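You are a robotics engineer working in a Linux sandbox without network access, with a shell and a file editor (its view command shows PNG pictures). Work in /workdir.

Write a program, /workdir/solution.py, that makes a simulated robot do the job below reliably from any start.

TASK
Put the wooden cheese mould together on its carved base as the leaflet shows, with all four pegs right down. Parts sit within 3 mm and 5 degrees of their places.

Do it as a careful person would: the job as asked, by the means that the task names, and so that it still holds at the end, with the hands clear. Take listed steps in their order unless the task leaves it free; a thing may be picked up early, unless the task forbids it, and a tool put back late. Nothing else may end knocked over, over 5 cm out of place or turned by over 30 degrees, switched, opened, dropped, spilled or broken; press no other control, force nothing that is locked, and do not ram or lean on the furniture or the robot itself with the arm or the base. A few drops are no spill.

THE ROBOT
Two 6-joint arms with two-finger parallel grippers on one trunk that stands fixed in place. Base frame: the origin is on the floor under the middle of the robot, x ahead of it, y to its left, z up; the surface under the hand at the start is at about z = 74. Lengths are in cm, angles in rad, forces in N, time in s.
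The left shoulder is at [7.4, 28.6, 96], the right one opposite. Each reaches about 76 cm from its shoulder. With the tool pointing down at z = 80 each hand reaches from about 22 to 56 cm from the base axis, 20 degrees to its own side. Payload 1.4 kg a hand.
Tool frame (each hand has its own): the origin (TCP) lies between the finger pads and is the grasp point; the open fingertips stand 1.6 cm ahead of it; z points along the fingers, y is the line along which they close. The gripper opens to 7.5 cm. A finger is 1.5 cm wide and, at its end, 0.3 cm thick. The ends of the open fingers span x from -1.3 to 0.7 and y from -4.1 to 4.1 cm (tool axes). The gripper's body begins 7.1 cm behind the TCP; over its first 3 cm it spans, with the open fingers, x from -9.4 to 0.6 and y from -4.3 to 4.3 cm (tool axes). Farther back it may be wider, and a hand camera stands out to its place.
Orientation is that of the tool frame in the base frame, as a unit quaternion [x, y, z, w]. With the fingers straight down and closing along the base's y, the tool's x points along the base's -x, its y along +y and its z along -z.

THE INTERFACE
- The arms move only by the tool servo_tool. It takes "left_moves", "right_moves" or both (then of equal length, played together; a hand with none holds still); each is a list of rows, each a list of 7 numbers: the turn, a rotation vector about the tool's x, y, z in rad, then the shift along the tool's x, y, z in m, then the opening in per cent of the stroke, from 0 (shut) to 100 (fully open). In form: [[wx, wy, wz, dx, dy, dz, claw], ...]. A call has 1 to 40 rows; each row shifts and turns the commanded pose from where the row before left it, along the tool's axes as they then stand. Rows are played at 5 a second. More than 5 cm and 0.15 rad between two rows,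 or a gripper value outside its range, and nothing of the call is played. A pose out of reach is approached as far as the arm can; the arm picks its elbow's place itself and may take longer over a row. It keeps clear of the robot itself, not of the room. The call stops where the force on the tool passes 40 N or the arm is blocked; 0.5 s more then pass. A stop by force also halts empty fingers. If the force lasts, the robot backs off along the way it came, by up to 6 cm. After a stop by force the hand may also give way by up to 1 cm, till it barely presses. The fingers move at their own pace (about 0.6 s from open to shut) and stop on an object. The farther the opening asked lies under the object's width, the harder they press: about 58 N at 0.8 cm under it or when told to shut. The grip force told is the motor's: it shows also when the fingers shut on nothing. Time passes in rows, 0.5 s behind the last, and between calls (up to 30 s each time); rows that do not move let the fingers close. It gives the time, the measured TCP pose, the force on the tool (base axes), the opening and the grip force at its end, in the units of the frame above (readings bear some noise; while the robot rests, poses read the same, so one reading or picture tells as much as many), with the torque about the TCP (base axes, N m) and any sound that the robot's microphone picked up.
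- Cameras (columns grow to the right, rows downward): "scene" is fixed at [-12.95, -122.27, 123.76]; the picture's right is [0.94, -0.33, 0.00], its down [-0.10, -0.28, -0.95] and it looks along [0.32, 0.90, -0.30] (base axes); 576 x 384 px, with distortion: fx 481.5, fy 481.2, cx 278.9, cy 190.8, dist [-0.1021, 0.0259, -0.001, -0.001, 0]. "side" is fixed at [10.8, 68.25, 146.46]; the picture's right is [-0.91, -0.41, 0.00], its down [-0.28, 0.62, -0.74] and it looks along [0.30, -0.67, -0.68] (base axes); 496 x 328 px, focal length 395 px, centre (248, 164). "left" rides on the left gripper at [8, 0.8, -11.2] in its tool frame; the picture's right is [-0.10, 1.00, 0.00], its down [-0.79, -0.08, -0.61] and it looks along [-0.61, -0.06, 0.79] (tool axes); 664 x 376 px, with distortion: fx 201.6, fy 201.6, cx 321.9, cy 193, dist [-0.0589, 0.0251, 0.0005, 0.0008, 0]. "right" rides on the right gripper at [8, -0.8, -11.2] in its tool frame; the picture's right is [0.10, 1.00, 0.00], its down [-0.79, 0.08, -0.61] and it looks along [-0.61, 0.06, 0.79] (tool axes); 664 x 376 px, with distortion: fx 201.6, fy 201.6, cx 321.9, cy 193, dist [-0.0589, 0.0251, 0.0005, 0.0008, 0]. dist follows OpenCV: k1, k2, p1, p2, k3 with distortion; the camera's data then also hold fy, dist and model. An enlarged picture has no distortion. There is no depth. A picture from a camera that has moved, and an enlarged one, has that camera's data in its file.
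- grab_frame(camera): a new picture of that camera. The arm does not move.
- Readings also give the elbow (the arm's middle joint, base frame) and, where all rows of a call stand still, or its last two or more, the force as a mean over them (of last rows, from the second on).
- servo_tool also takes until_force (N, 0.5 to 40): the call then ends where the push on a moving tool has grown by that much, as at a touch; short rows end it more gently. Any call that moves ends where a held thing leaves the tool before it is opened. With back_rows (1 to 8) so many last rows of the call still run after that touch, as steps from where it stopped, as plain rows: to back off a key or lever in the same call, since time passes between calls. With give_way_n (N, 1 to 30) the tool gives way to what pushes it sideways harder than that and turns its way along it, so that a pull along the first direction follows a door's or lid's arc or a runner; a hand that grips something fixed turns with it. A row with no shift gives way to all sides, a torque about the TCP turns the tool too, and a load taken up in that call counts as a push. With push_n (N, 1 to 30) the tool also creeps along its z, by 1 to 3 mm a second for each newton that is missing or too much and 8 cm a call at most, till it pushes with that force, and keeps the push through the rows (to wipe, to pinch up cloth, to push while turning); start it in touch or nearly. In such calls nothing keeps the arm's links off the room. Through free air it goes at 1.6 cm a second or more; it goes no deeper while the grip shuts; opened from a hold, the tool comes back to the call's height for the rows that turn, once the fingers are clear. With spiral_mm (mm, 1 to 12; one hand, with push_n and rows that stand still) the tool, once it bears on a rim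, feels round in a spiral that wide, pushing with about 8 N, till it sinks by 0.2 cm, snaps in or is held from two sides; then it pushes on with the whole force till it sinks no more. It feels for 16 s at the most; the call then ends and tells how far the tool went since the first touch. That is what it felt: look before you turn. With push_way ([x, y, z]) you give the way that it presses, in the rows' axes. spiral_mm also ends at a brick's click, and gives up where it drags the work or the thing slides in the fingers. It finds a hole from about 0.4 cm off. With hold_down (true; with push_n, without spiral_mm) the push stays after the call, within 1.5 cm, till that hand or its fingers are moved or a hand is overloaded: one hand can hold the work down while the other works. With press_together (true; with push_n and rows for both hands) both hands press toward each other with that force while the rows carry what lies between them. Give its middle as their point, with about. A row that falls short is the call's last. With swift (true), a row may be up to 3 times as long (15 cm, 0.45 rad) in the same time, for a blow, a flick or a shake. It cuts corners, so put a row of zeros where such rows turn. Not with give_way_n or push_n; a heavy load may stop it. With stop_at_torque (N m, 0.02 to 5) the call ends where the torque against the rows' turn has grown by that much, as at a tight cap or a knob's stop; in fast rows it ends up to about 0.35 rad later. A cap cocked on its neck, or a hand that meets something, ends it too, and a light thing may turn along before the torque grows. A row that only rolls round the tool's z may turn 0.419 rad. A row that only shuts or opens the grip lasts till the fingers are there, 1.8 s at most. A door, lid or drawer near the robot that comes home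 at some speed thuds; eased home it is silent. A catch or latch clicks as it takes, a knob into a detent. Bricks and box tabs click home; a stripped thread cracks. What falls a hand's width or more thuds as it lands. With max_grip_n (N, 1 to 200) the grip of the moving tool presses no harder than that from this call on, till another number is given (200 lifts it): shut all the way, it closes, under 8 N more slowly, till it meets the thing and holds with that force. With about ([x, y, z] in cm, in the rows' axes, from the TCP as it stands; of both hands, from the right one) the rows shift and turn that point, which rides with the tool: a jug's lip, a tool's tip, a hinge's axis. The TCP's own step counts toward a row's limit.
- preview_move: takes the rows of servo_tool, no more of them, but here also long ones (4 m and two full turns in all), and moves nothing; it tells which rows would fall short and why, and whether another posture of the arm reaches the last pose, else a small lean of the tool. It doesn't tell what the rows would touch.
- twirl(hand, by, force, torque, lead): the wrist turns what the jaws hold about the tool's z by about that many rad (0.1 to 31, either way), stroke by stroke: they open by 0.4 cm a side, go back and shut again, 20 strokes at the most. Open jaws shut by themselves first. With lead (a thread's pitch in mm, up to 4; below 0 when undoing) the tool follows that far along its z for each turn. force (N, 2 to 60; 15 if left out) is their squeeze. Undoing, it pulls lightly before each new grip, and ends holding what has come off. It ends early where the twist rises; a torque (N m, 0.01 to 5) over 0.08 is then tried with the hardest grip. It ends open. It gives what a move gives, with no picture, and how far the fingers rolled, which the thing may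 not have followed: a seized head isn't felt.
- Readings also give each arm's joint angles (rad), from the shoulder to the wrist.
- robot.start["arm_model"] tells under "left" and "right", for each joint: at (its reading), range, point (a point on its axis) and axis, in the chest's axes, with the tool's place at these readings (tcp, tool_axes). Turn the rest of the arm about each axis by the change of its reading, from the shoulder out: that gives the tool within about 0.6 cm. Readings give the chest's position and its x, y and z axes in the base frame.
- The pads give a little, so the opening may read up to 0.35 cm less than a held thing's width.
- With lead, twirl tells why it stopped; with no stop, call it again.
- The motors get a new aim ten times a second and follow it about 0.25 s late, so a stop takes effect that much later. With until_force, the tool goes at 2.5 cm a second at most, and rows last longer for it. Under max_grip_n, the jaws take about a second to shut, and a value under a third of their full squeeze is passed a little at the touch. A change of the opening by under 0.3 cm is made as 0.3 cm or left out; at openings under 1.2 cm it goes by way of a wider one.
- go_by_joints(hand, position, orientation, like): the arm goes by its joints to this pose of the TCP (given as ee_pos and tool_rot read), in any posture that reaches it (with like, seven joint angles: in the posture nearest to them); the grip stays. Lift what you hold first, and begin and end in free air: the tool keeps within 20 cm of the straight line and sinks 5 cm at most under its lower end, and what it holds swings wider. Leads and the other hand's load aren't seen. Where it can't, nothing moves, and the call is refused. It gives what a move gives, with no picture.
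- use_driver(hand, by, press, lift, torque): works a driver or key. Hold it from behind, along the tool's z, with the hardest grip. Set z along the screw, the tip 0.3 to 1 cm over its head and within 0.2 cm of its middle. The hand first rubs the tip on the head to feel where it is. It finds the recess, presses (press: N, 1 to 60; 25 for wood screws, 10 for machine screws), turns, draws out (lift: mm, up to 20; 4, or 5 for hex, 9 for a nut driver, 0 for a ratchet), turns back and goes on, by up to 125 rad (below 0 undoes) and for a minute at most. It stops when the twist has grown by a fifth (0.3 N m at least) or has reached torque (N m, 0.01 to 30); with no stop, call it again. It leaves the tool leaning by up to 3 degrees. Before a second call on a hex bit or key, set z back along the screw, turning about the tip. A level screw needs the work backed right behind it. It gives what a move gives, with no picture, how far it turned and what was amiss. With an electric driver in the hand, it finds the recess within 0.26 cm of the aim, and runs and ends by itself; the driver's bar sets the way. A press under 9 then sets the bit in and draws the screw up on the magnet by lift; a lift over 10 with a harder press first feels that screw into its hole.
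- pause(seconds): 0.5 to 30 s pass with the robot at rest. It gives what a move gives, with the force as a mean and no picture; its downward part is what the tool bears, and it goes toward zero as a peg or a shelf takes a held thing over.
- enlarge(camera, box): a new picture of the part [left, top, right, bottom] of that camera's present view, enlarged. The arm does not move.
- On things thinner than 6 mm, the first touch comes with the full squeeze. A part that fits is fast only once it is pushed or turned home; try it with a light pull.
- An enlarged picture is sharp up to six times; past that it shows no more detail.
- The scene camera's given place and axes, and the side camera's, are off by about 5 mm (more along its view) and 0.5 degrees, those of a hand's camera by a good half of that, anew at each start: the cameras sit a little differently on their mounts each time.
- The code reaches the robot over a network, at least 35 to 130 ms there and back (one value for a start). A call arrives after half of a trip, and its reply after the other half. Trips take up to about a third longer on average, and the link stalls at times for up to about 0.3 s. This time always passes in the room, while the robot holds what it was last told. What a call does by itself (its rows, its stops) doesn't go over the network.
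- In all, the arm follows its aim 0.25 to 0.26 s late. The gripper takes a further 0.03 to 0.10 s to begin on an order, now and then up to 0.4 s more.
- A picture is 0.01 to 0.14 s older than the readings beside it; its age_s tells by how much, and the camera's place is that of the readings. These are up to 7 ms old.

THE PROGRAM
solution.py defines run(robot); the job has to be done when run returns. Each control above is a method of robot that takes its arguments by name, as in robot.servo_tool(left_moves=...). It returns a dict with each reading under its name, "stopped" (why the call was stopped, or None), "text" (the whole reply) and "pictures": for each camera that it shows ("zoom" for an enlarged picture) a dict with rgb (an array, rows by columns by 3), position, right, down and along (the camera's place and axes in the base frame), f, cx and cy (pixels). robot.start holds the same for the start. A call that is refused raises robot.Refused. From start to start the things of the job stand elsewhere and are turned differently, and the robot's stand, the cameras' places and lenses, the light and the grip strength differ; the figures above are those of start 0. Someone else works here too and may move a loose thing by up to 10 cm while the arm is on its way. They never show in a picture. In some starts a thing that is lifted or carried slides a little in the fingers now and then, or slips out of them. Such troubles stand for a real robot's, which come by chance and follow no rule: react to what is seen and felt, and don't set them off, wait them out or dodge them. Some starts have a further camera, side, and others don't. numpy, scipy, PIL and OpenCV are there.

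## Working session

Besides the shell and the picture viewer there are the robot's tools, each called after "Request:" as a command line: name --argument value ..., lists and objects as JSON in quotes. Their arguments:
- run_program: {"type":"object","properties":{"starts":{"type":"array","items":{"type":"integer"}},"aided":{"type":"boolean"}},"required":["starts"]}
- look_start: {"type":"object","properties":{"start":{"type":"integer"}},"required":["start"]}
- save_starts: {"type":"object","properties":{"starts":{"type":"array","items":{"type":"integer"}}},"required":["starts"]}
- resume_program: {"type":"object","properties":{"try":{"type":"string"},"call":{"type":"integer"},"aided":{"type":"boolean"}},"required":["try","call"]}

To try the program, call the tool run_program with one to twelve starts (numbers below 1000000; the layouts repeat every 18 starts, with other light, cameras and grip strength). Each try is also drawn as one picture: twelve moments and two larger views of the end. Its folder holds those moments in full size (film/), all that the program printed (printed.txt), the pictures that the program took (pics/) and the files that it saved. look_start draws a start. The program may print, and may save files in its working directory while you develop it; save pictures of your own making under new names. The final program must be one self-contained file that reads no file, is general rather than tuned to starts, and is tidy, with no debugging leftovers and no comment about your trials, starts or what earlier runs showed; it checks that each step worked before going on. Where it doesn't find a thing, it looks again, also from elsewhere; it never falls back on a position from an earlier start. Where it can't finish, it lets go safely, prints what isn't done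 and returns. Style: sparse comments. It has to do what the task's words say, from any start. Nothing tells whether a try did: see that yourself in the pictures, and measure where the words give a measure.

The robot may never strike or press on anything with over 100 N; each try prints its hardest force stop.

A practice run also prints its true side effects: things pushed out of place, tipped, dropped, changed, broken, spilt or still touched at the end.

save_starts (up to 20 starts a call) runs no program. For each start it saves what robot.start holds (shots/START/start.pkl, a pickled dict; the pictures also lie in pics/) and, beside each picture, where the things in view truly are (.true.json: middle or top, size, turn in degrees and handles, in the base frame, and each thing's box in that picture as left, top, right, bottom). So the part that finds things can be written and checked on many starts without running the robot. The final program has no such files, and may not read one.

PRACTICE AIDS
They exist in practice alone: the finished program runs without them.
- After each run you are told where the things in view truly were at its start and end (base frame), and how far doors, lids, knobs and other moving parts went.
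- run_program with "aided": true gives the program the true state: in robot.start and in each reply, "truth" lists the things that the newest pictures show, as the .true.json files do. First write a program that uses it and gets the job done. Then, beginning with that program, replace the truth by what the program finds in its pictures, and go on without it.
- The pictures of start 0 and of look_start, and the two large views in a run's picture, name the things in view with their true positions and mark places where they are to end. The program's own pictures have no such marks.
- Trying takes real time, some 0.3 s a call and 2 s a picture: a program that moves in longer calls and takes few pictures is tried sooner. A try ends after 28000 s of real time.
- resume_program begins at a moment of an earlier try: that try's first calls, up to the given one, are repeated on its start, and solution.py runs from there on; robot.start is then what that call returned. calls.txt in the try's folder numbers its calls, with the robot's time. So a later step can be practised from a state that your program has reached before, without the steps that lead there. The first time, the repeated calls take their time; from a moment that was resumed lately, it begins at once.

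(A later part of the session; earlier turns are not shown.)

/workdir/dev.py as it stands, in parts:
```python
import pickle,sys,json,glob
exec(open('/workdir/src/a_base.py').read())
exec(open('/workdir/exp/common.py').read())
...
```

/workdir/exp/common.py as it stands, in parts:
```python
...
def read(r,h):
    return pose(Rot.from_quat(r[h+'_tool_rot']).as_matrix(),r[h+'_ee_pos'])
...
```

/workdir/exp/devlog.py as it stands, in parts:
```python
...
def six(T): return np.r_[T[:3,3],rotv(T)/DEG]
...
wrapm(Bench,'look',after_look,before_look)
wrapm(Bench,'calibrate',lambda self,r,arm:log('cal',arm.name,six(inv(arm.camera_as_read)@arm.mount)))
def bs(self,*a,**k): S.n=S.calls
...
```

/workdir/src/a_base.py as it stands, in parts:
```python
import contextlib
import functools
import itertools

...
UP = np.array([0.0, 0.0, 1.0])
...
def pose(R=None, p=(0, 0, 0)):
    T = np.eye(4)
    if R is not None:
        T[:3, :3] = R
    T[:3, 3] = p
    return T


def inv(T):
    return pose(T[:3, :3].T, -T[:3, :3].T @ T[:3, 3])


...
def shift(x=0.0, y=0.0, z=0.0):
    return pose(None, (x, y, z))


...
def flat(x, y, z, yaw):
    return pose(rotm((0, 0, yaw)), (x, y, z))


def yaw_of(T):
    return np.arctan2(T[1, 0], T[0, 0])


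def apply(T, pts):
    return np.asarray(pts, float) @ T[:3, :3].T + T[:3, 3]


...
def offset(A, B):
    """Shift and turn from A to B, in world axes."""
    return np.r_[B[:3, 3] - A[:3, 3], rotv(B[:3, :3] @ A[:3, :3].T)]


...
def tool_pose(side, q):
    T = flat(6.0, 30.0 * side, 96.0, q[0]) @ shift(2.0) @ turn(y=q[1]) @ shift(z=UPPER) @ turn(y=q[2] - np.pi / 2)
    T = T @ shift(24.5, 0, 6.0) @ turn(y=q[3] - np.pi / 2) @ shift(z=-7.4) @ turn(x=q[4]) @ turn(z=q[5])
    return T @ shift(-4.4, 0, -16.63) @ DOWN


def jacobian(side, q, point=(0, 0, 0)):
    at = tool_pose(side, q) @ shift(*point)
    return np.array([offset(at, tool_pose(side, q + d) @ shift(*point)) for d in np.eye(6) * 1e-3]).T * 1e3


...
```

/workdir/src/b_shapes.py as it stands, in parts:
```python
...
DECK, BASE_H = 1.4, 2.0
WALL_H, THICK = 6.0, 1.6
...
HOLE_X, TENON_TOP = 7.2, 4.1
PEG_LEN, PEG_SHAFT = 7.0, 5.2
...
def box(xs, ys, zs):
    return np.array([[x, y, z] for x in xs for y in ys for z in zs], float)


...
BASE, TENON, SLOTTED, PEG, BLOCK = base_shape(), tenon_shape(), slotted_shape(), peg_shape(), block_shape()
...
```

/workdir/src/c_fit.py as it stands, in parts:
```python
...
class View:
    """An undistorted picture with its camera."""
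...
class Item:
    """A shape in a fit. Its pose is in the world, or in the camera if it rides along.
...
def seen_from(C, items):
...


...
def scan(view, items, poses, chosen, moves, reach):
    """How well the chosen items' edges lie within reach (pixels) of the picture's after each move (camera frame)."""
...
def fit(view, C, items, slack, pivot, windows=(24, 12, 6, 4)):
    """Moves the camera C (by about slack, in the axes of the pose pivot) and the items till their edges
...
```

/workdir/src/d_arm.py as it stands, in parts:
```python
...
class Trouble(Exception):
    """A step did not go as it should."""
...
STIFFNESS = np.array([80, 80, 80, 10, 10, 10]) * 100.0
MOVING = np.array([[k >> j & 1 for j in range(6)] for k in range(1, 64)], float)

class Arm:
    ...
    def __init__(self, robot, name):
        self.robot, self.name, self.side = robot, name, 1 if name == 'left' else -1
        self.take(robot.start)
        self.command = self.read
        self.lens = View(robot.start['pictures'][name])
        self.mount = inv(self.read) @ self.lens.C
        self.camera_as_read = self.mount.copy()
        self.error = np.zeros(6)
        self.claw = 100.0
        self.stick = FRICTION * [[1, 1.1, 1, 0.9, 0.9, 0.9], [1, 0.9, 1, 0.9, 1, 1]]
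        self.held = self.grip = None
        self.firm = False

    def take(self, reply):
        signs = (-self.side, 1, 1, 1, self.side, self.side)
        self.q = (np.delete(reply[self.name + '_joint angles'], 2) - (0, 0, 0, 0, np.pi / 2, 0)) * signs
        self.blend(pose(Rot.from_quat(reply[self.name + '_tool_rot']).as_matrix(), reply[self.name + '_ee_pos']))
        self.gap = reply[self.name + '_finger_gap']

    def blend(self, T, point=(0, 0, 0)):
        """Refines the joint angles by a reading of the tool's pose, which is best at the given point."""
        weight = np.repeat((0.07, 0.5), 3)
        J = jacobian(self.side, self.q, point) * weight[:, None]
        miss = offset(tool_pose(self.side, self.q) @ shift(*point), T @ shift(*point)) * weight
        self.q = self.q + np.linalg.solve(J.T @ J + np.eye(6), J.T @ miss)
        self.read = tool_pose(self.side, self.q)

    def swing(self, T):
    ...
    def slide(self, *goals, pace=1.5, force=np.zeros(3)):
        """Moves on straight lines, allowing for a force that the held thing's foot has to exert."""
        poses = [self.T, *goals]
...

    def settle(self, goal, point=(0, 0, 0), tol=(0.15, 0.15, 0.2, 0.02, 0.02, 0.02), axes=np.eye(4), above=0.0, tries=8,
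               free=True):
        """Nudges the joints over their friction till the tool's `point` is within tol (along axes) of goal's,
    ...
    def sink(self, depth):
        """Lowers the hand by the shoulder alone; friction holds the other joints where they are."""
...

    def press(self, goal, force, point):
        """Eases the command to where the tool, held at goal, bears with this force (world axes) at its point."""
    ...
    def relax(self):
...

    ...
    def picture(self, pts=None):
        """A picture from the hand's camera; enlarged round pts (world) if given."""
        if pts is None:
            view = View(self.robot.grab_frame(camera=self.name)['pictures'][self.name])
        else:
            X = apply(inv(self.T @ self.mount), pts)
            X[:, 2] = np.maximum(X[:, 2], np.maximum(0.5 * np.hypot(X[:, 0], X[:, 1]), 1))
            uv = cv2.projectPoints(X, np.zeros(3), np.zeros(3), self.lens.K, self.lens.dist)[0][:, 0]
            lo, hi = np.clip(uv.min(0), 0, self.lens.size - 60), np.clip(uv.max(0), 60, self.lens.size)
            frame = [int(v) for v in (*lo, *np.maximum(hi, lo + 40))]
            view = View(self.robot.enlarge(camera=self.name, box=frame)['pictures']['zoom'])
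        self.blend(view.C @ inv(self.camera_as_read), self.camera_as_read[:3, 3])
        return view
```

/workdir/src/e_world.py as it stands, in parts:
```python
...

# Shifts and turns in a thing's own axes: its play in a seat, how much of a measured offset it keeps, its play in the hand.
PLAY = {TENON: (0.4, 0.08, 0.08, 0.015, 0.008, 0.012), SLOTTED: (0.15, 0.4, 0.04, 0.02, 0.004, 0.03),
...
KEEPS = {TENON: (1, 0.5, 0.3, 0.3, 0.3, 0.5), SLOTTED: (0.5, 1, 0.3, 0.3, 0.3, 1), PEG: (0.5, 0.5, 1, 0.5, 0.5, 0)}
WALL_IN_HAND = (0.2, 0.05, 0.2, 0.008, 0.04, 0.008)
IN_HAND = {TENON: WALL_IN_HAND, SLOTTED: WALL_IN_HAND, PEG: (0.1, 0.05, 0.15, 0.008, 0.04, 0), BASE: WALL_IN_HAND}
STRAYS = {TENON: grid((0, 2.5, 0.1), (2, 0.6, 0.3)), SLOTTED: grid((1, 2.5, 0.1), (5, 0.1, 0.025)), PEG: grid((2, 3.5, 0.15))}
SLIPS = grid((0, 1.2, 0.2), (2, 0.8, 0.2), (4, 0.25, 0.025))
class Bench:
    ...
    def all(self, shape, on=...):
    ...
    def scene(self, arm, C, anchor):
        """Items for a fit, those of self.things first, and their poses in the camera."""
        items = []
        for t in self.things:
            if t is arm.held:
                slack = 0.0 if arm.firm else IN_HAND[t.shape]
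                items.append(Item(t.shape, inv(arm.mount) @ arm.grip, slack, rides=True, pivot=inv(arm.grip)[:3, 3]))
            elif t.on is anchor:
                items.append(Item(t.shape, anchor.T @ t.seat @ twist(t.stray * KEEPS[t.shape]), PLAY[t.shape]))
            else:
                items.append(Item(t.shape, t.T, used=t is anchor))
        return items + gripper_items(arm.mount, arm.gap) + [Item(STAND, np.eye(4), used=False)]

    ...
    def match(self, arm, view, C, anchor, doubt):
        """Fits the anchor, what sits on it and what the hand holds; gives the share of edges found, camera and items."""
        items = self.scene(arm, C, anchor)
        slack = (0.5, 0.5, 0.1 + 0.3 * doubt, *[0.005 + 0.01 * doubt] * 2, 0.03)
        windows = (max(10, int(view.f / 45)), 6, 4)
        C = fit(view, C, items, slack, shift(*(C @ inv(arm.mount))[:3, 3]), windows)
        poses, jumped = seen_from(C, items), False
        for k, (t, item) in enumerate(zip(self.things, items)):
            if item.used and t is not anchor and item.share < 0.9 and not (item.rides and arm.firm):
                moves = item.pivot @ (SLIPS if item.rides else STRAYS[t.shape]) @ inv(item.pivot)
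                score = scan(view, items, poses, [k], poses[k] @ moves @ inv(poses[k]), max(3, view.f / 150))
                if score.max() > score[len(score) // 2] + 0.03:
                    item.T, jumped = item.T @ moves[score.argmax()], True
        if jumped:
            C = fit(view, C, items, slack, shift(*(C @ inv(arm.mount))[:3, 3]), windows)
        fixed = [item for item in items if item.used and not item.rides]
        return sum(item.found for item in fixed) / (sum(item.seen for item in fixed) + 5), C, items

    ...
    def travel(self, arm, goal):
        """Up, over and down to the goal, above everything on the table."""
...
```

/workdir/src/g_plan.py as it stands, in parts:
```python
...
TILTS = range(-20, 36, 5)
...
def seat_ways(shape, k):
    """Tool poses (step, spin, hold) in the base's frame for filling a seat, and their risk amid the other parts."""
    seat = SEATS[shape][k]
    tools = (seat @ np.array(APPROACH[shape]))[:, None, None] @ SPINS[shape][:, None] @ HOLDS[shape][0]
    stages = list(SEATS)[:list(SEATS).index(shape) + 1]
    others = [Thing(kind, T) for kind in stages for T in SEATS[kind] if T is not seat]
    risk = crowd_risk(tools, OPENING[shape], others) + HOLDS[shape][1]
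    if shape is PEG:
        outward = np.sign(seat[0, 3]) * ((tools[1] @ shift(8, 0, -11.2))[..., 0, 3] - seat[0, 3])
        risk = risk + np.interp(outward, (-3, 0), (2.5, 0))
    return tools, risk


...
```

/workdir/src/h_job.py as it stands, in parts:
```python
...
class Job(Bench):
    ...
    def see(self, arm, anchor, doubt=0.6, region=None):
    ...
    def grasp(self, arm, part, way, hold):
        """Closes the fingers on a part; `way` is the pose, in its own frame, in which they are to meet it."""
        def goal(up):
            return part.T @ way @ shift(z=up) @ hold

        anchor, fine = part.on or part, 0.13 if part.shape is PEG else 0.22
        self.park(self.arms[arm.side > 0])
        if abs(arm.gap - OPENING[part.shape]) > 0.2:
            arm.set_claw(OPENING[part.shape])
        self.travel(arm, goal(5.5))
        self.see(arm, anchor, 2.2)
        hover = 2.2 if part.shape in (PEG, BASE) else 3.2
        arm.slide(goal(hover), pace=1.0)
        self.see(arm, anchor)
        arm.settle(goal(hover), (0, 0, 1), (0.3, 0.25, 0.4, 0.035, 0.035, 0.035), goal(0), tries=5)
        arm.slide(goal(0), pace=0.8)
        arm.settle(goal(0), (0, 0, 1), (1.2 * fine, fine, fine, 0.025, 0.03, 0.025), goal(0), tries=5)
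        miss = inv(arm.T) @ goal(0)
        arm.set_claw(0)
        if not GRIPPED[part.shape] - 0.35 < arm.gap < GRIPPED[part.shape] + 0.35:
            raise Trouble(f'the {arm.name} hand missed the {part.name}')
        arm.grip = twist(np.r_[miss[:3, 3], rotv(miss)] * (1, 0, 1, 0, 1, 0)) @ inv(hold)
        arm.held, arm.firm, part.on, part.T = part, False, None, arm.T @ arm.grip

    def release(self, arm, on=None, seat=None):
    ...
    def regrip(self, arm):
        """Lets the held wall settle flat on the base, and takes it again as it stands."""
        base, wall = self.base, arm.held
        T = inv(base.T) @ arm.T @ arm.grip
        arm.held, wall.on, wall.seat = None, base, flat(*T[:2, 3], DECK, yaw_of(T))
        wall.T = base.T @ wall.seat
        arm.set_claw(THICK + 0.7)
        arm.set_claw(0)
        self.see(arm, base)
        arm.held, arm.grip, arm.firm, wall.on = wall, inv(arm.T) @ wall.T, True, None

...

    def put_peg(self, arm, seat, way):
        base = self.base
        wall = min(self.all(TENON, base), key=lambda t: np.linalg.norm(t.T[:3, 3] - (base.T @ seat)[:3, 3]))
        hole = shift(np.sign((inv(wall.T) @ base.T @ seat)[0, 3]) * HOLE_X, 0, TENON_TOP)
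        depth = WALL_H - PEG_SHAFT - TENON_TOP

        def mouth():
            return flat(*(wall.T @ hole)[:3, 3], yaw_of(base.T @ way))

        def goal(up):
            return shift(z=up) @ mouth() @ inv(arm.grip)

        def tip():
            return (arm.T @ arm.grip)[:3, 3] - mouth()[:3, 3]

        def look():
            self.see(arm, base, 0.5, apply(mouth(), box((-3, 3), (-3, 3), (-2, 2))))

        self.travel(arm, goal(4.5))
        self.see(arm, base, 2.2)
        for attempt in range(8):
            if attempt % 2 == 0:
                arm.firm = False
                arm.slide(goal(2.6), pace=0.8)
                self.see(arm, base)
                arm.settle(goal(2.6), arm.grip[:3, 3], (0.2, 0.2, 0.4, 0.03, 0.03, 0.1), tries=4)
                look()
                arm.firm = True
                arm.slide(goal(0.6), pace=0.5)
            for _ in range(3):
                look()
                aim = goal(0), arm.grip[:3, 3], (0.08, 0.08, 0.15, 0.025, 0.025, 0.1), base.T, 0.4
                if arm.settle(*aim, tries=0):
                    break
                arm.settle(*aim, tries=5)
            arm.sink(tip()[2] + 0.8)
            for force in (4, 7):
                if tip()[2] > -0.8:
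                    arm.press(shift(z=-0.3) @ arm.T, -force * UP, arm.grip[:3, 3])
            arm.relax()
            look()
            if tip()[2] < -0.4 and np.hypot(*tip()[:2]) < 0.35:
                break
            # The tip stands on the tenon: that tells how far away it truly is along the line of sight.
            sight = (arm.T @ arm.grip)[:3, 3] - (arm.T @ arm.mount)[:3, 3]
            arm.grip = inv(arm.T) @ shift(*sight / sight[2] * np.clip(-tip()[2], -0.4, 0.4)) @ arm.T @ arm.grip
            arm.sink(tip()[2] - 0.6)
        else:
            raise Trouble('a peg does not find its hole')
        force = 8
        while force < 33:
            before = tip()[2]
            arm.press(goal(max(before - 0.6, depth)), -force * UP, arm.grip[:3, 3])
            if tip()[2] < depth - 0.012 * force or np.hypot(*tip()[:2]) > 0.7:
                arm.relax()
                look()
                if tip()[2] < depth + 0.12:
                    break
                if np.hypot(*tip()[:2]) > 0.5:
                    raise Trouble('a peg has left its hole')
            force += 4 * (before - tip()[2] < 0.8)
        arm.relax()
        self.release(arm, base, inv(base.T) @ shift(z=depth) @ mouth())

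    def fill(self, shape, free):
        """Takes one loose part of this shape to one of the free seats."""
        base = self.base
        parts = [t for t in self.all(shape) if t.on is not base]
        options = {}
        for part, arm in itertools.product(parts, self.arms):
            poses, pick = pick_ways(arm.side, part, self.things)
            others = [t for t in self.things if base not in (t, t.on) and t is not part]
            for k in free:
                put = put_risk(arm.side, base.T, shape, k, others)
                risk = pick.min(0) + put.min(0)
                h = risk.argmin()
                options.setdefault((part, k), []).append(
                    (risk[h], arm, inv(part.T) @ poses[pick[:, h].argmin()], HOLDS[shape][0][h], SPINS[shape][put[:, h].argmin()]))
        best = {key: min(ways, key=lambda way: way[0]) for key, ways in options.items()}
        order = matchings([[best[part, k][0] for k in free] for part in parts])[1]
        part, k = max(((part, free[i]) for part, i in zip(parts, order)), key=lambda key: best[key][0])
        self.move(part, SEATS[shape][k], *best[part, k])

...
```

View /workdir/v/a.png

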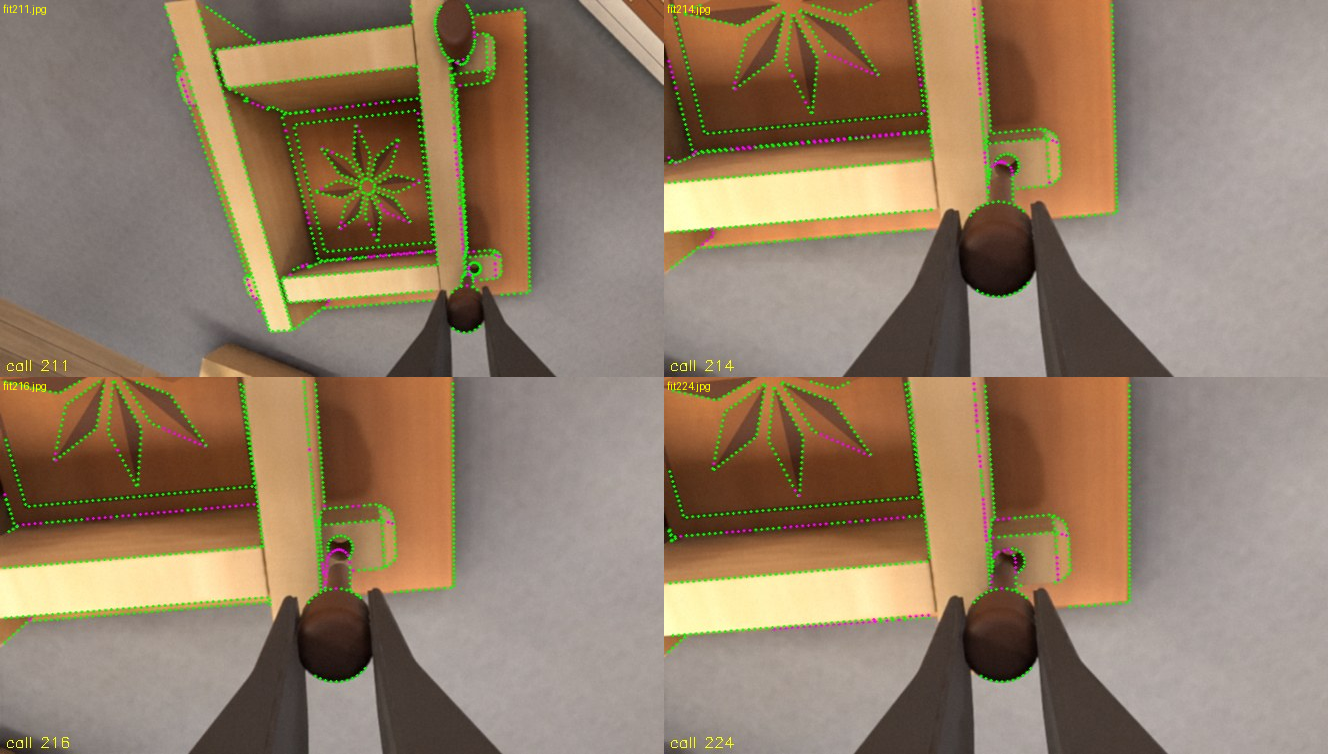

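```bash
cd /workdir && python3 - <<'E'
def sub(f,a,b):
    s=open(f).read();assert s.count(a)>=1,(f,a);open(f,'w').write(s.replace(a,b))
# no picture blend
sub('src/d_arm.py',"""        self.q = (np.delete(reply[self.name + '_joint angles'], 2) - (0, 0, 0, 0, np.pi / 2, 0)) * signs
        self.blend(pose(Rot.from_quat(reply[self.name + '_tool_rot']).as_matrix(), reply[self.name + '_ee_pos']))
        self.gap = reply[self.name + '_finger_gap']

    def blend(self, T, point=(0, 0, 0)):
        \"\"\"Refines the joint angles by a reading of the tool's pose, which is best at the given point.\"\"\"
        weight = np.repeat((0.07, 0.5), 3)
        J = jacobian(self.side, self.q, point) * weight[:, None]
        miss = offset(tool_pose(self.side, self.q) @ shift(*point), T @ shift(*point)) * weight
        self.q = self.q + np.linalg.solve(J.T @ J + np.eye(6), J.T @ miss)
        self.read = tool_pose(self.side, self.q)
""","""        q = (np.delete(reply[self.name + '_joint angles'], 2) - (0, 0, 0, 0, np.pi / 2, 0)) * signs
        T = pose(Rot.from_quat(reply[self.name + '_tool_rot']).as_matrix(), reply[self.name + '_ee_pos'])
        weight = np.repeat((0.07, 0.5), 3)
        J = jacobian(self.side, q) * weight[:, None]
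        self.q = q + np.linalg.solve(J.T @ J + np.eye(6), J.T @ (offset(tool_pose(self.side, q), T) * weight))
        self.read, self.gap = tool_pose(self.side, self.q), reply[self.name + '_finger_gap']
""")
sub('src/d_arm.py',"        self.camera_as_read = self.mount.copy()\n","")
sub('src/d_arm.py',"""        if pts is None:
            view = View(self.robot.grab_frame(camera=self.name)['pictures'][self.name])
        else:
            X = apply(inv(self.T @ self.mount), pts)
            X[:, 2] = np.maximum(X[:, 2], np.maximum(0.5 * np.hypot(X[:, 0], X[:, 1]), 1))
            uv = cv2.projectPoints(X, np.zeros(3), np.zeros(3), self.lens.K, self.lens.dist)[0][:, 0]
            lo, hi = np.clip(uv.min(0), 0, self.lens.size - 60), np.clip(uv.max(0), 60, self.lens.size)
            frame = [int(v) for v in (*lo, *np.maximum(hi, lo + 40))]
            view = View(self.robot.enlarge(camera=self.name, box=frame)['pictures']['zoom'])
        self.blend(view.C @ inv(self.camera_as_read), self.camera_as_read[:3, 3])
        return view
""","""        if pts is None:
            return View(self.robot.grab_frame(camera=self.name)['pictures'][self.name])
        X = apply(inv(self.T @ self.mount), pts)
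        X[:, 2] = np.maximum(X[:, 2], np.maximum(0.5 * np.hypot(X[:, 0], X[:, 1]), 1))
        uv = cv2.projectPoints(X, np.zeros(3), np.zeros(3), self.lens.K, self.lens.dist)[0][:, 0]
        lo, hi = np.clip(uv.min(0), 0, self.lens.size - 60), np.clip(uv.max(0), 60, self.lens.size)
        frame = [int(v) for v in (*lo, *np.maximum(hi, lo + 40))]
        return View(self.robot.enlarge(camera=self.name, box=frame)['pictures']['zoom'])
""")
sub('src/d_arm.py',"        self.held = self.grip = None\n        self.firm = False\n","        self.held = self.grip = None\n        self.slack = FIRM\n")
sub('src/d_arm.py',"MOVING = np.array","# How far a fit may move a held thing in the fingers.\nLOOSE, STANDING, FIRM = (0.15, 0.05, 0.2, 0.008, 0.04, 0.008), (0.15, 0.05, 0.01, 0.008, 0.05, 0), 0.0\nMOVING = np.array")
s=open('src/e_world.py').read()
a=s.index("WALL_IN_HAND =");b=s.index("\nSTRAYS")
s=s[:a]+s[b+1:]
s=s.replace("its play in a seat, how much of a measured offset it keeps, its play in the hand.","its play in a seat, and how much of a measured offset it keeps.")
s=s.replace("""                slack = 0.0 if arm.firm else IN_HAND[t.shape]
                items.append(Item(t.shape, inv(arm.mount) @ arm.grip, slack,""","""                items.append(Item(t.shape, inv(arm.mount) @ arm.grip, arm.slack,""")
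a=s.index("        poses, jumped =");b=s.index("        fixed = [item")
s=s[:a]+'''        poses, before, jumped = seen_from(C, items), [copy.copy(item) for item in items], []
        for k, (t, item) in enumerate(zip(self.things, items)):
            if item.used and t is not anchor and item.share < 0.9 and (arm.slack == LOOSE or not item.rides):
                moves = item.pivot @ (SLIPS if item.rides else STRAYS[t.shape]) @ inv(item.pivot)
                score = scan(view, items, poses, [k], poses[k] @ moves @ inv(poses[k]), max(3, view.f / 150))
                if score.max() > score[len(score) // 2] + 0.03:
                    item.T = item.T @ moves[score.argmax()]
                    jumped.append(k)
        if jumped:
            C = fit(view, C, items, slack, shift(*(C @ inv(arm.mount))[:3, 3]), windows)
            for k in jumped:
                if items[k].share < before[k].share + 0.06:
                    items[k] = before[k]
'''+s[b:]
open('src/e_world.py','w').write(s)
sub('src/a_base.py',"import contextlib\n","import contextlib\nimport copy\n")
sub('src/g_plan.py',"        risk = risk + np.interp(outward, (-3, 0), (2.5, 0))\n","        risk = risk + np.interp(outward, (-3, 0), (2.5, 0)) + (np.minimum(TILTS, 0) / 8) ** 2\n")
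s=open('src/h_job.py').read()
s=s.replace("arm.held, arm.firm, part.on, part.T = part, False, None, arm.T @ arm.grip","arm.held, arm.slack, part.on, part.T = part, LOOSE, None, arm.T @ arm.grip")
s=s.replace("arm.held, arm.grip, arm.firm, wall.on = wall, inv(arm.T) @ wall.T, True, None","arm.held, arm.grip, arm.slack, wall.on = wall, inv(arm.T) @ wall.T, FIRM, None")
a=s.index("    def put_peg(");b=s.index("    def fill(")
new='''    def put_peg(self, arm, seat, way):
        base = self.base
        wall = min(self.all(TENON, base), key=lambda t: np.linalg.norm(t.T[:3, 3] - (base.T @ seat)[:3, 3]))
        end = np.sign((inv(wall.T) @ base.T @ seat)[0, 3])
        hole, top, bottom = (end * HOLE_X, 0, TENON_TOP), (end * 3.8, 0, WALL_H), (end * HOLE_X, 0, WALL_H - PEG_SHAFT)

        def place(spot):
            return flat(*apply(wall.T, spot)[:2], base.T[2, 3] + DECK + spot[2], yaw_of(base.T @ way))

        def goal(spot, up=0.0):
            return shift(z=up) @ place(spot) @ inv(arm.grip)

        def over(spot):
            return (arm.T @ arm.grip)[2, 3] - place(spot)[2, 3]

        def aside():
            return np.linalg.norm(((arm.T @ arm.grip) - place(hole))[:2, 3])

        def look(slack=FIRM):
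            arm.slack = slack
            self.see(arm, base, 0.5, apply(place(hole), box((-3, 3), (-3, 3), (-2, 2))))

        def bear(force):
            arm.press(shift(z=-0.3) @ arm.T, -force * UP, arm.grip[:3, 3])

        def lift(spot):
            for _ in range(4):
                if over(spot) < 0.6:
                    arm.sink(over(spot) - 1)

        def gauge():
            """Stands the peg on the wall's top: that tells how far off its tip is along the line of sight."""
            arm.slide(shift(z=max(1.5 - over(top), 0)) @ arm.T, goal(top, 1.5), pace=0.6)
            look(LOOSE)
            arm.settle(goal(top), arm.grip[:3, 3], (0.25, 0.2, 0.3, 0.025, 0.025, 0.1), base.T, 0.8)
            arm.sink(over(top) + 0.3)
            for _ in range(3):
                before = over(top)
                bear(3)
                if before - over(top) < 0.3:
                    break
            arm.relax()
            look()
            sight = (arm.T @ arm.grip - arm.T @ arm.mount)[:3, 3]
            arm.grip = inv(arm.T) @ shift(*sight / sight[2] * -over(top)) @ arm.T @ arm.grip
            look(STANDING)
            lift(top)
            arm.slide(goal(hole, 3), goal(hole, 0.8), pace=0.5)

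        def enter():
            for _ in range(4):
                look()
                aim = goal(hole), arm.grip[:3, 3], (0.08, 0.08, 0.15, 0.025, 0.025, 0.1), base.T, 0.4
                if arm.settle(*aim, tries=0):
                    break
                arm.settle(*aim, tries=5)
            arm.sink(over(hole) + 0.8)
            bear(4)
            for force in (7, 12):
                bear(force)
                arm.relax()
                look()
                if not -0.45 < over(hole) < -0.22:
                    break
            return over(hole) < -0.33 and aside() < 0.4

        self.travel(arm, goal(top, 3))
        self.see(arm, base, 2.2)
        for attempt in range(8):
            if attempt % 2 == 0:
                gauge()
            if enter():
                break
            lift(hole)
        else:
            raise Trouble('a peg does not find its hole')
        force, left = 10, over(bottom)
        while force < 33:
            before = over(bottom)
            arm.press(goal(bottom, max(before - 0.6, 0)), -force * UP, arm.grip[:3, 3])
            if over(bottom) < -0.012 * force or before - over(bottom) < 0.3 or aside() > 0.7:
                arm.relax()
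                look()
                if aside() > 0.5:
                    raise Trouble('a peg has left its hole')
                if over(bottom) < 0.12 or left - 0.06 < over(bottom) < 0.3:
                    break
                left = over(bottom)
            force += 4 * (before - over(bottom) < 0.8)
        arm.relax()
        self.release(arm, base, inv(base.T) @ place(bottom))

'''
s=s[:a]+new+s[b:]
open('src/h_job.py','w').write(s)
sub('exp/devlog.py',"six(inv(arm.camera_as_read)@arm.mount)","arm.mount[:3,3]")
E
./mk.sh exp/devlog.py exp/e10.py
```

```text
(no output)
```

Request:
run_program --starts '[1,2,3,4,6,7,8,9,10,11,15,33]' --aided true

```text
start 1: the program ran to its end; ended at 557 s after 339 calls; force stops 0; side effects: none; picture: runs/034_start1/film.png
truly, at the start (base frame, cm): carved mould base middle [55.3, 11.1, 75.0], turned -59.0 degrees; tenon wall middle [35.4, 30.2, 77.0], turned -74.0 degrees; slotted wall middle [54.9, 43.2, 77.0], turned -102.0 degrees; tenon wall middle [37.2, -33.4, 77.0], turned 85.0 degrees; slotted wall middle [42.6, -11.5, 77.0], turned 75.0 degrees; mould peg middle [33.3, 11.3, 78.0], turned -69.0 degrees; mould peg middle [34.7, 7.6, 78.0], turned -69.0 degrees; mould peg middle [36.2, 3.9, 78.0], turned -69.0 degrees; mould peg middle [37.6, 0.2, 78.0], turned -69.0 degrees; peg block middle [35.5, 5.8, 75.6], turned -69.0 degrees
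truly, at the end (base frame, cm): carved mould base middle [47.1, 10.8, 75.0], turned -71.0 degrees; tenon wall middle [52.7, 12.5, 78.4], turned -72.0 degrees; slotted wall middle [45.3, 16.3, 78.4], turned -71.0 degrees; tenon wall middle [41.7, 8.8, 78.4], turned -71.0 degrees; slotted wall middle [49.1, 5.0, 78.4], turned 109.0 degrees; mould peg middle [39.4, 15.6, 79.8], turned -73.0 degrees; mould peg middle [44.0, 2.0, 79.8], turned 64.0 degrees; mould peg middle [50.4, 19.3, 79.7], turned -72.0 degrees; mould peg middle [55.0, 5.7, 79.8], turned 18.0 degrees
p0.15 p0.21 p0.22 p0.25 s0.09 s0.34 t0.15 t0.22

start 2: the program ran to its end; ended at 526 s after 354 calls; force stops 0; side effects: mould peg is still touched; picture: runs/034_start2/film.png
truly, at the start (base frame, cm): carved mould base middle [57.3, 6.7, 75.0], turned 6.0 degrees; tenon wall middle [47.2, 29.8, 77.0], turned 80.0 degrees; slotted wall middle [61.6, 24.2, 77.0], turned 67.0 degrees; tenon wall middle [37.6, -24.1, 77.0], turned 103.0 degrees; slotted wall middle [51.0, -22.2, 77.0], turned 100.0 degrees; mould peg middle [36.5, 19.1, 78.0], turned -88.0 degrees; mould peg middle [36.7, 15.1, 78.0], turned -88.0 degrees; mould peg middle [36.8, 11.1, 78.0], turned -88.0 degrees; mould peg middle [36.9, 7.1, 78.0], turned -88.0 degrees; peg block middle [36.7, 13.1, 75.6], turned -88.0 degrees
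truly, at the end (base frame, cm): carved mould base middle [62.0, -5.0, 75.0], turned 5.0 degrees; tenon wall middle [62.3, 0.8, 78.4], turned 5.0 degrees; slotted wall middle [70.2, -4.3, 78.4], turned 10.0 degrees; tenon wall middle [62.9, -10.8, 78.5], turned 5.0 degrees; slotted wall middle [56.0, -5.6, 78.5], turned 6.0 degrees; mould peg middle [36.5, 19.0, 78.0], turned -92.0 degrees; mould peg middle [69.2, -10.9, 82.3], turned -68.0 degrees; mould peg middle [36.5, 11.0, 78.0], turned -90.0 degrees; mould peg middle [36.8, 7.0, 78.0], turned -89.0 degrees; leaflet middle [83.4, -5.4, 87.3], turned -86.0 degrees; peg block middle [36.6, 13.0, 75.6], turned -89.0 degrees
TROUBLE the left arm fell short 351
p18.88 p2.74 p20.92 p25.98 s0.26 s2.43 t0.41 t0.81

start 3: the program ran to its end; ended at 516 s after 320 calls; force stops 0; side effects: none; picture: runs/034_start3/film.png
truly, at the start (base frame, cm): carved mould base middle [44.2, -3.0, 75.0], turned 127.0 degrees; tenon wall middle [19.0, 22.0, 77.0], turned -92.0 degrees; slotted wall middle [26.9, 25.9, 77.0], turned 29.0 degrees; tenon wall middle [24.4, -29.3, 77.0], turned -89.0 degrees; slotted wall middle [42.1, -29.3, 77.0], turned 70.0 degrees; mould peg middle [22.8, -3.6, 78.0], turned -92.0 degrees; mould peg middle [22.7, -7.6, 78.0], turned -92.0 degrees; mould peg middle [22.6, -11.6, 78.0], turned -92.0 degrees; mould peg middle [22.5, -15.6, 78.0], turned -92.0 degrees; peg block middle [22.6, -9.6, 75.6], turned -92.0 degrees; leaflet middle [72.4, -15.8, 87.3], turned -93.0 degrees
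truly, at the end (base frame, cm): carved mould base middle [44.2, -3.0, 75.0], turned 127.0 degrees; tenon wall middle [48.9, 0.4, 78.4], turned -53.0 degrees; slotted wall middle [40.7, 1.7, 78.4], turned 126.0 degrees; tenon wall middle [39.5, -6.4, 78.4], turned 127.0 degrees; slotted wall middle [47.7, -7.7, 78.4], turned 126.0 degrees; mould peg middle [53.2, -5.3, 79.8], turned -158.0 degrees; mould peg middle [43.8, -12.1, 79.8], turned 82.0 degrees; mould peg middle [44.6, 6.2, 79.8], turned -69.0 degrees; mould peg middle [35.2, -0.7, 79.8], turned -98.0 degrees; peg block middle [22.7, -9.3, 75.6], turned -92.0 degrees
p0.11 p0.11 p0.14 p0.20 s0.07 s0.07 t0.11 t0.11

start 4: the program ran to its end; ended at 640 s after 398 calls; force stops 0; side effects: none; picture: runs/034_start4/film.png
truly, at the start (base frame, cm): carved mould base middle [58.2, 0.9, 75.0], turned -105.0 degrees; tenon wall middle [43.9, 23.8, 77.0], turned 172.0 degrees; slotted wall middle [61.8, 24.4, 77.0], turned 132.0 degrees; tenon wall middle [44.6, -36.7, 77.0], turned 102.0 degrees; slotted wall middle [51.7, -27.2, 77.0], turned -167.0 degrees; mould peg middle [41.4, 0.4, 78.0], turned -110.0 degrees; mould peg middle [40.0, -3.4, 78.0], turned -110.0 degrees; mould peg middle [38.7, -7.2, 78.0], turned -110.0 degrees; mould peg middle [37.4, -10.9, 78.0], turned -110.0 degrees; peg block middle [39.4, -5.3, 75.6], turned -110.0 degrees
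truly, at the end (base frame, cm): carved mould base middle [51.9, -4.7, 75.0], turned -104.0 degrees; tenon wall middle [46.2, -3.3, 78.4], turned -104.0 degrees; slotted wall middle [53.3, 1.0, 78.4], turned 77.0 degrees; tenon wall middle [57.6, -5.9, 78.4], turned -104.0 degrees; slotted wall middle [50.4, -10.4, 78.4], turned -103.0 degrees; mould peg middle [48.0, 3.7, 79.7], turned -73.0 degrees; mould peg middle [59.2, 1.0, 79.7], turned -28.0 degrees; mould peg middle [55.8, -12.9, 79.8], turned -45.0 degrees; mould peg middle [44.5, -10.2, 79.8], turned 47.0 degrees
p0.01 p0.13 p0.15 p0.22 s0.07 s0.12 t0.05 t0.21

start 6: the program ran to its end; ended at 814 s after 518 calls; force stops 0; side effects: none; picture: runs/034_start6/film.png
truly, at the start (base frame, cm): carved mould base middle [51.8, 0.1, 75.0], turned 165.0 degrees; tenon wall middle [47.5, 23.2, 77.0], turned -1.0 degrees; slotted wall middle [46.0, 33.8, 77.0], turned 90.0 degrees; tenon wall middle [43.9, -25.5, 77.0], turned -145.0 degrees; slotted wall middle [52.4, -41.0, 77.0], turned -135.0 degrees; mould peg middle [30.0, -5.7, 78.0], turned -84.0 degrees; mould peg middle [30.5, -9.7, 78.0], turned -84.0 degrees; mould peg middle [30.9, -13.7, 78.0], turned -84.0 degrees; mould peg middle [31.3, -17.6, 78.0], turned -84.0 degrees; peg block middle [30.7, -11.7, 75.6], turned -84.0 degrees
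truly, at the end (base frame, cm): carved mould base middle [47.5, -2.5, 75.0], turned 141.0 degrees; tenon wall middle [51.0, 2.1, 78.4], turned -39.0 degrees; slotted wall middle [42.8, 1.3, 78.4], turned 142.0 degrees; tenon wall middle [43.8, -7.0, 78.4], turned -39.0 degrees; slotted wall middle [52.0, -6.2, 78.4], turned -39.0 degrees; mould peg middle [56.6, -2.4, 80.4], turned -99.0 degrees; mould peg middle [45.4, 6.6, 79.8], turned -29.0 degrees; mould peg middle [49.4, -11.6, 80.2], turned 115.0 degrees; mould peg middle [38.3, -2.5, 80.1], turned -41.0 degrees; peg block middle [31.1, -11.5, 75.6], turned -82.0 degrees
p0.20 p0.40 p0.50 p0.73 s0.05 s0.24 t0.04 t0.18

start 7: the program ran to its end; ended at 548 s after 345 calls; force stops 0; side effects: none; picture: runs/034_start7/film.png
truly, at the start (base frame, cm): carved mould base middle [46.7, 3.7, 75.0], turned -170.0 degrees; tenon wall middle [32.6, 25.5, 77.0], turned -100.0 degrees; slotted wall middle [48.6, 30.5, 77.0], turned 163.0 degrees; tenon wall middle [31.6, -22.5, 77.0], turned -24.0 degrees; slotted wall middle [53.0, -20.9, 77.0], turned -142.0 degrees; mould peg middle [28.7, 9.8, 78.0], turned -94.0 degrees; mould peg middle [28.4, 5.8, 78.0], turned -94.0 degrees; mould peg middle [28.1, 1.9, 78.0], turned -94.0 degrees; mould peg middle [27.8, -2.1, 78.0], turned -94.0 degrees; peg block middle [28.3, 3.8, 75.6], turned -94.0 degrees
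truly, at the end (base frame, cm): carved mould base middle [46.8, 3.5, 75.0], turned -170.0 degrees; tenon wall middle [45.8, 9.3, 78.4], turned 10.0 degrees; slotted wall middle [52.6, 4.6, 78.4], turned 11.0 degrees; tenon wall middle [47.9, -2.2, 78.4], turned 11.0 degrees; slotted wall middle [41.1, 2.5, 78.4], turned 10.0 degrees; mould peg middle [52.8, 10.5, 79.8], turned -79.0 degrees; mould peg middle [54.9, -0.9, 79.8], turned -155.0 degrees; mould peg middle [38.7, 8.0, 79.8], turned 10.0 degrees; mould peg middle [40.8, -3.5, 79.8], turned -36.0 degrees
p0.10 p0.13 p0.13 p0.13 s0.01 s0.13 t0.07 t0.09

start 8: the program ran to its end; ended at 127 s after 83 calls; force stops 0; side effects: mould end is still touched; picture: runs/034_start8/film.png
truly, at the start (base frame, cm): carved mould base middle [37.5, 7.3, 75.0], turned -174.0 degrees; tenon wall middle [29.8, 34.5, 77.0], turned 104.0 degrees; slotted wall middle [23.0, 28.7, 77.0], turned -177.0 degrees; tenon wall middle [35.1, -12.0, 77.0], turned -2.0 degrees; slotted wall middle [27.0, -24.9, 77.0], turned 43.0 degrees; mould peg middle [18.8, 5.6, 78.0], turned -78.0 degrees; mould peg middle [19.6, 1.7, 78.0], turned -78.0 degrees; mould peg middle [20.5, -2.2, 78.0], turned -78.0 degrees; mould peg middle [21.4, -6.2, 78.0], turned -78.0 degrees; peg block middle [20.1, -0.3, 75.6], turned -78.0 degrees; leaflet middle [64.1, 1.9, 87.3], turned -86.0 degrees
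truly, at the end (base frame, cm): carved mould base middle [37.5, 7.4, 75.0], turned -174.0 degrees; tenon wall middle [36.9, 12.8, 78.7], turned 7.0 degrees; slotted wall middle [23.0, 28.7, 77.0], turned -177.0 degrees; tenon wall middle [35.1, -12.0, 77.0], turned -2.0 degrees; slotted wall middle [27.0, -24.9, 77.0], turned 43.0 degrees; mould peg middle [18.8, 5.6, 78.0], turned -78.0 degrees; mould peg middle [19.6, 1.7, 78.0], turned -78.0 degrees; mould peg middle [20.5, -2.2, 78.0], turned -78.0 degrees; mould peg middle [21.4, -6.2, 78.0], turned -78.0 degrees; peg block middle [20.1, -0.3, 75.6], turned -78.0 degrees; leaflet middle [64.1, 1.9, 87.3], turned -86.0 degrees
TROUBLE a tenon wall does not go into its groove 80
p11.02 p11.51 p12.00 p13.00 s23.62 s32.08 t0.49 t14.01

start 9: the program ran to its end; ended at 220 s after 132 calls; force stops 0; side effects: mould end is still touched; picture: runs/034_start9/film.png
truly, at the start (base frame, cm): carved mould base middle [56.8, 7.3, 75.0], turned 16.0 degrees; tenon wall middle [40.5, 35.2, 77.0], turned -72.0 degrees; slotted wall middle [62.1, 35.8, 77.0], turned 48.0 degrees; tenon wall middle [40.4, -18.4, 77.0], turned 96.0 degrees; slotted wall middle [52.7, -17.7, 77.0], turned 19.0 degrees; mould peg middle [37.9, 18.9, 78.0], turned -89.0 degrees; mould peg middle [38.0, 14.9, 78.0], turned -89.0 degrees; mould peg middle [38.1, 10.9, 78.0], turned -89.0 degrees; mould peg middle [38.2, 6.9, 78.0], turned -89.0 degrees; peg block middle [38.0, 12.9, 75.6], turned -89.0 degrees
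truly, at the end (base frame, cm): carved mould base middle [52.6, 5.5, 75.0], turned 65.0 degrees; tenon wall middle [40.5, 35.2, 77.0], turned -72.0 degrees; slotted wall middle [62.1, 35.8, 77.0], turned 48.0 degrees; tenon wall middle [58.9, 2.6, 79.1], turned 65.0 degrees; slotted wall middle [52.7, -17.7, 77.0], turned 19.0 degrees; mould peg middle [37.9, 18.9, 78.0], turned -89.0 degrees; mould peg middle [38.0, 14.9, 78.0], turned -89.0 degrees; mould peg middle [38.1, 10.9, 78.0], turned -89.0 degrees; mould peg middle [38.2, 6.9, 78.0], turned -89.0 degrees; peg block middle [38.0, 12.9, 75.6], turned -89.0 degrees; leaflet middle [85.5, 20.4, 87.3], turned -81.0 degrees
TROUBLE a tenon wall does not go into its groove 129
p11.43 p12.49 p13.34 p8.35 s18.18 s26.05 t1.32 t28.12

start 10: the program ran to its end; ended at 715 s after 454 calls; force stops 0; side effects: none; picture: runs/034_start10/film.png
truly, at the start (base frame, cm): carved mould base middle [58.5, -2.3, 75.0], turned -111.0 degrees; tenon wall middle [41.7, 24.9, 77.0], turned -100.0 degrees; slotted wall middle [49.1, 35.7, 77.0], turned 162.0 degrees; tenon wall middle [42.7, -26.8, 77.0], turned 47.0 degrees; slotted wall middle [59.5, -29.0, 77.0], turned 29.0 degrees; mould peg middle [34.7, 9.6, 78.0], turned -86.0 degrees; mould peg middle [34.9, 5.6, 78.0], turned -86.0 degrees; mould peg middle [35.2, 1.6, 78.0], turned -86.0 degrees; mould peg middle [35.5, -2.4, 78.0], turned -86.0 degrees; peg block middle [35.1, 3.6, 75.6], turned -86.0 degrees
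truly, at the end (base frame, cm): carved mould base middle [50.9, -0.4, 75.0], turned -109.0 degrees; tenon wall middle [45.4, 1.3, 78.7], turned 71.0 degrees; slotted wall middle [52.8, 5.1, 78.8], turned 72.0 degrees; tenon wall middle [56.4, -2.4, 78.4], turned 71.0 degrees; slotted wall middle [49.0, -6.1, 78.4], turned 72.0 degrees; mould peg middle [47.6, 8.0, 80.4], turned -123.0 degrees; mould peg middle [58.6, 4.4, 79.9], turned -33.0 degrees; mould peg middle [43.1, -5.6, 79.7], turned 42.0 degrees; mould peg middle [54.1, -9.2, 79.9], turned 26.0 degrees
p0.23 p0.27 p0.29 p0.78 s0.22 s0.40 t0.11 t0.36

start 11: the program ran to its end; ended at 1190 s after 862 calls; force stops 0; side effects: mould peg is still touched; picture: runs/034_start11/film.png
truly, at the start (base frame, cm): carved mould base middle [38.9, 9.6, 75.0], turned 169.0 degrees; tenon wall middle [25.4, 34.3, 77.0], turned 153.0 degrees; slotted wall middle [44.0, 35.3, 77.0], turned -125.0 degrees; tenon wall middle [21.1, -18.8, 77.0], turned 96.0 degrees; slotted wall middle [29.6, -15.9, 77.0], turned 170.0 degrees; mould peg middle [20.1, 15.6, 78.0], turned -88.0 degrees; mould peg middle [20.3, 11.6, 78.0], turned -88.0 degrees; mould peg middle [20.5, 7.6, 78.0], turned -88.0 degrees; mould peg middle [20.6, 3.6, 78.0], turned -88.0 degrees; peg block middle [20.4, 9.6, 75.6], turned -88.0 degrees; leaflet middle [67.1, 23.4, 87.3], turned -96.0 degrees
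truly, at the end (base frame, cm): carved mould base middle [39.1, 9.2, 75.0], turned 169.0 degrees; tenon wall middle [41.9, 14.6, 78.4], turned 169.0 degrees; slotted wall middle [46.3, 7.8, 78.4], turned -14.0 degrees; tenon wall middle [39.0, 3.3, 78.4], turned -11.0 degrees; slotted wall middle [32.8, 10.6, 78.5], turned 168.0 degrees; mould peg middle [49.0, 13.2, 79.7], turned 141.0 degrees; mould peg middle [46.0, 1.9, 79.8], turned 122.0 degrees; mould peg middle [43.7, 23.4, 74.7], turned 60.0 degrees; mould peg middle [31.3, 4.0, 84.8], turned -96.0 degrees; peg block middle [20.3, 9.6, 75.6], turned -88.0 degrees; leaflet middle [67.1, 23.4, 87.3], turned -96.0 degrees
TROUBLE a peg does not find its hole 859
p0.97 p1.75 p11.62 p5.19 s0.68 s1.53 t1.03 t1.72

start 15: the program ran to its end; ended at 26 s after 16 calls; force stops 0; side effects: none; picture: runs/034_start15/film.png
truly, at the start (base frame, cm): carved mould base middle [47.6, 10.9, 75.0], turned -53.0 degrees; tenon wall middle [31.5, 36.2, 77.0], turned 139.0 degrees; slotted wall middle [43.7, 42.5, 77.0], turned -162.0 degrees; tenon wall middle [48.0, -12.7, 77.0], turned -142.0 degrees; slotted wall middle [35.0, -30.1, 77.0], turned 88.0 degrees; mould peg middle [26.7, 14.5, 78.0], turned -83.0 degrees; mould peg middle [27.2, 10.5, 78.0], turned -83.0 degrees; mould peg middle [27.7, 6.6, 78.0], turned -83.0 degrees; mould peg middle [28.2, 2.6, 78.0], turned -83.0 degrees; peg block middle [27.4, 8.6, 75.6], turned -83.0 degrees; leaflet middle [74.2, 12.2, 87.3], turned -94.0 degrees
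truly, at the end (base frame, cm): carved mould base middle [47.6, 10.9, 75.0], turned -53.0 degrees; tenon wall middle [31.5, 36.2, 77.0], turned 139.0 degrees; slotted wall middle [43.7, 42.5, 77.0], turned -162.0 degrees; tenon wall middle [47.4, -14.0, 77.0], turned -152.0 degrees; slotted wall middle [35.0, -30.1, 77.0], turned 88.0 degrees; mould peg middle [26.7, 14.5, 78.0], turned -83.0 degrees; mould peg middle [27.2, 10.5, 78.0], turned -83.0 degrees; mould peg middle [27.7, 6.6, 78.0], turned -83.0 degrees; mould peg middle [28.2, 2.6, 78.0], turned -83.0 degrees; peg block middle [27.4, 8.6, 75.6], turned -83.0 degrees; leaflet middle [74.2, 12.2, 87.3], turned -94.0 degrees
TROUBLE a tenon wall slipped out of the left hand 13
p11.84 p12.12 p12.84 p14.92 s27.01 s39.79 t21.90 t30.13

start 33: the program ran to its end; ended at 500 s after 310 calls; force stops 0; side effects: none; picture: runs/034_start33/film.png
truly, at the start (base frame, cm): carved mould base middle [47.6, 11.0, 75.0], turned -53.0 degrees; tenon wall middle [31.5, 36.2, 77.0], turned 139.0 degrees; slotted wall middle [43.7, 42.5, 77.0], turned -162.0 degrees; tenon wall middle [48.0, -12.7, 77.0], turned -142.0 degrees; slotted wall middle [35.0, -30.1, 77.0], turned 88.0 degrees; mould peg middle [26.7, 14.5, 78.0], turned -83.0 degrees; mould peg middle [27.2, 10.5, 78.0], turned -83.0 degrees; mould peg middle [27.7, 6.6, 78.0], turned -83.0 degrees; mould peg middle [28.2, 2.6, 78.0], turned -83.0 degrees; peg block middle [27.4, 8.6, 75.6], turned -83.0 degrees; leaflet middle [74.2, 12.2, 87.3], turned -94.0 degrees
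truly, at the end (base frame, cm): carved mould base middle [47.2, 10.6, 75.0], turned -52.0 degrees; tenon wall middle [42.6, 7.0, 78.4], turned 128.0 degrees; slotted wall middle [43.6, 15.2, 78.4], turned -53.0 degrees; tenon wall middle [51.8, 14.1, 78.4], turned 128.0 degrees; slotted wall middle [50.8, 5.9, 78.4], turned 127.0 degrees; mould peg middle [38.2, 12.7, 79.8], turned -54.0 degrees; mould peg middle [47.4, 19.7, 79.7], turned -54.0 degrees; mould peg middle [46.9, 1.4, 79.8], turned -97.0 degrees; mould peg middle [56.2, 8.4, 79.8], turned -55.0 degrees; peg block middle [27.5, 8.5, 75.6], turned -83.0 degrees
p0.10 p0.15 p0.16 p0.19 s0.04 s0.13 t0.02 t0.08
```

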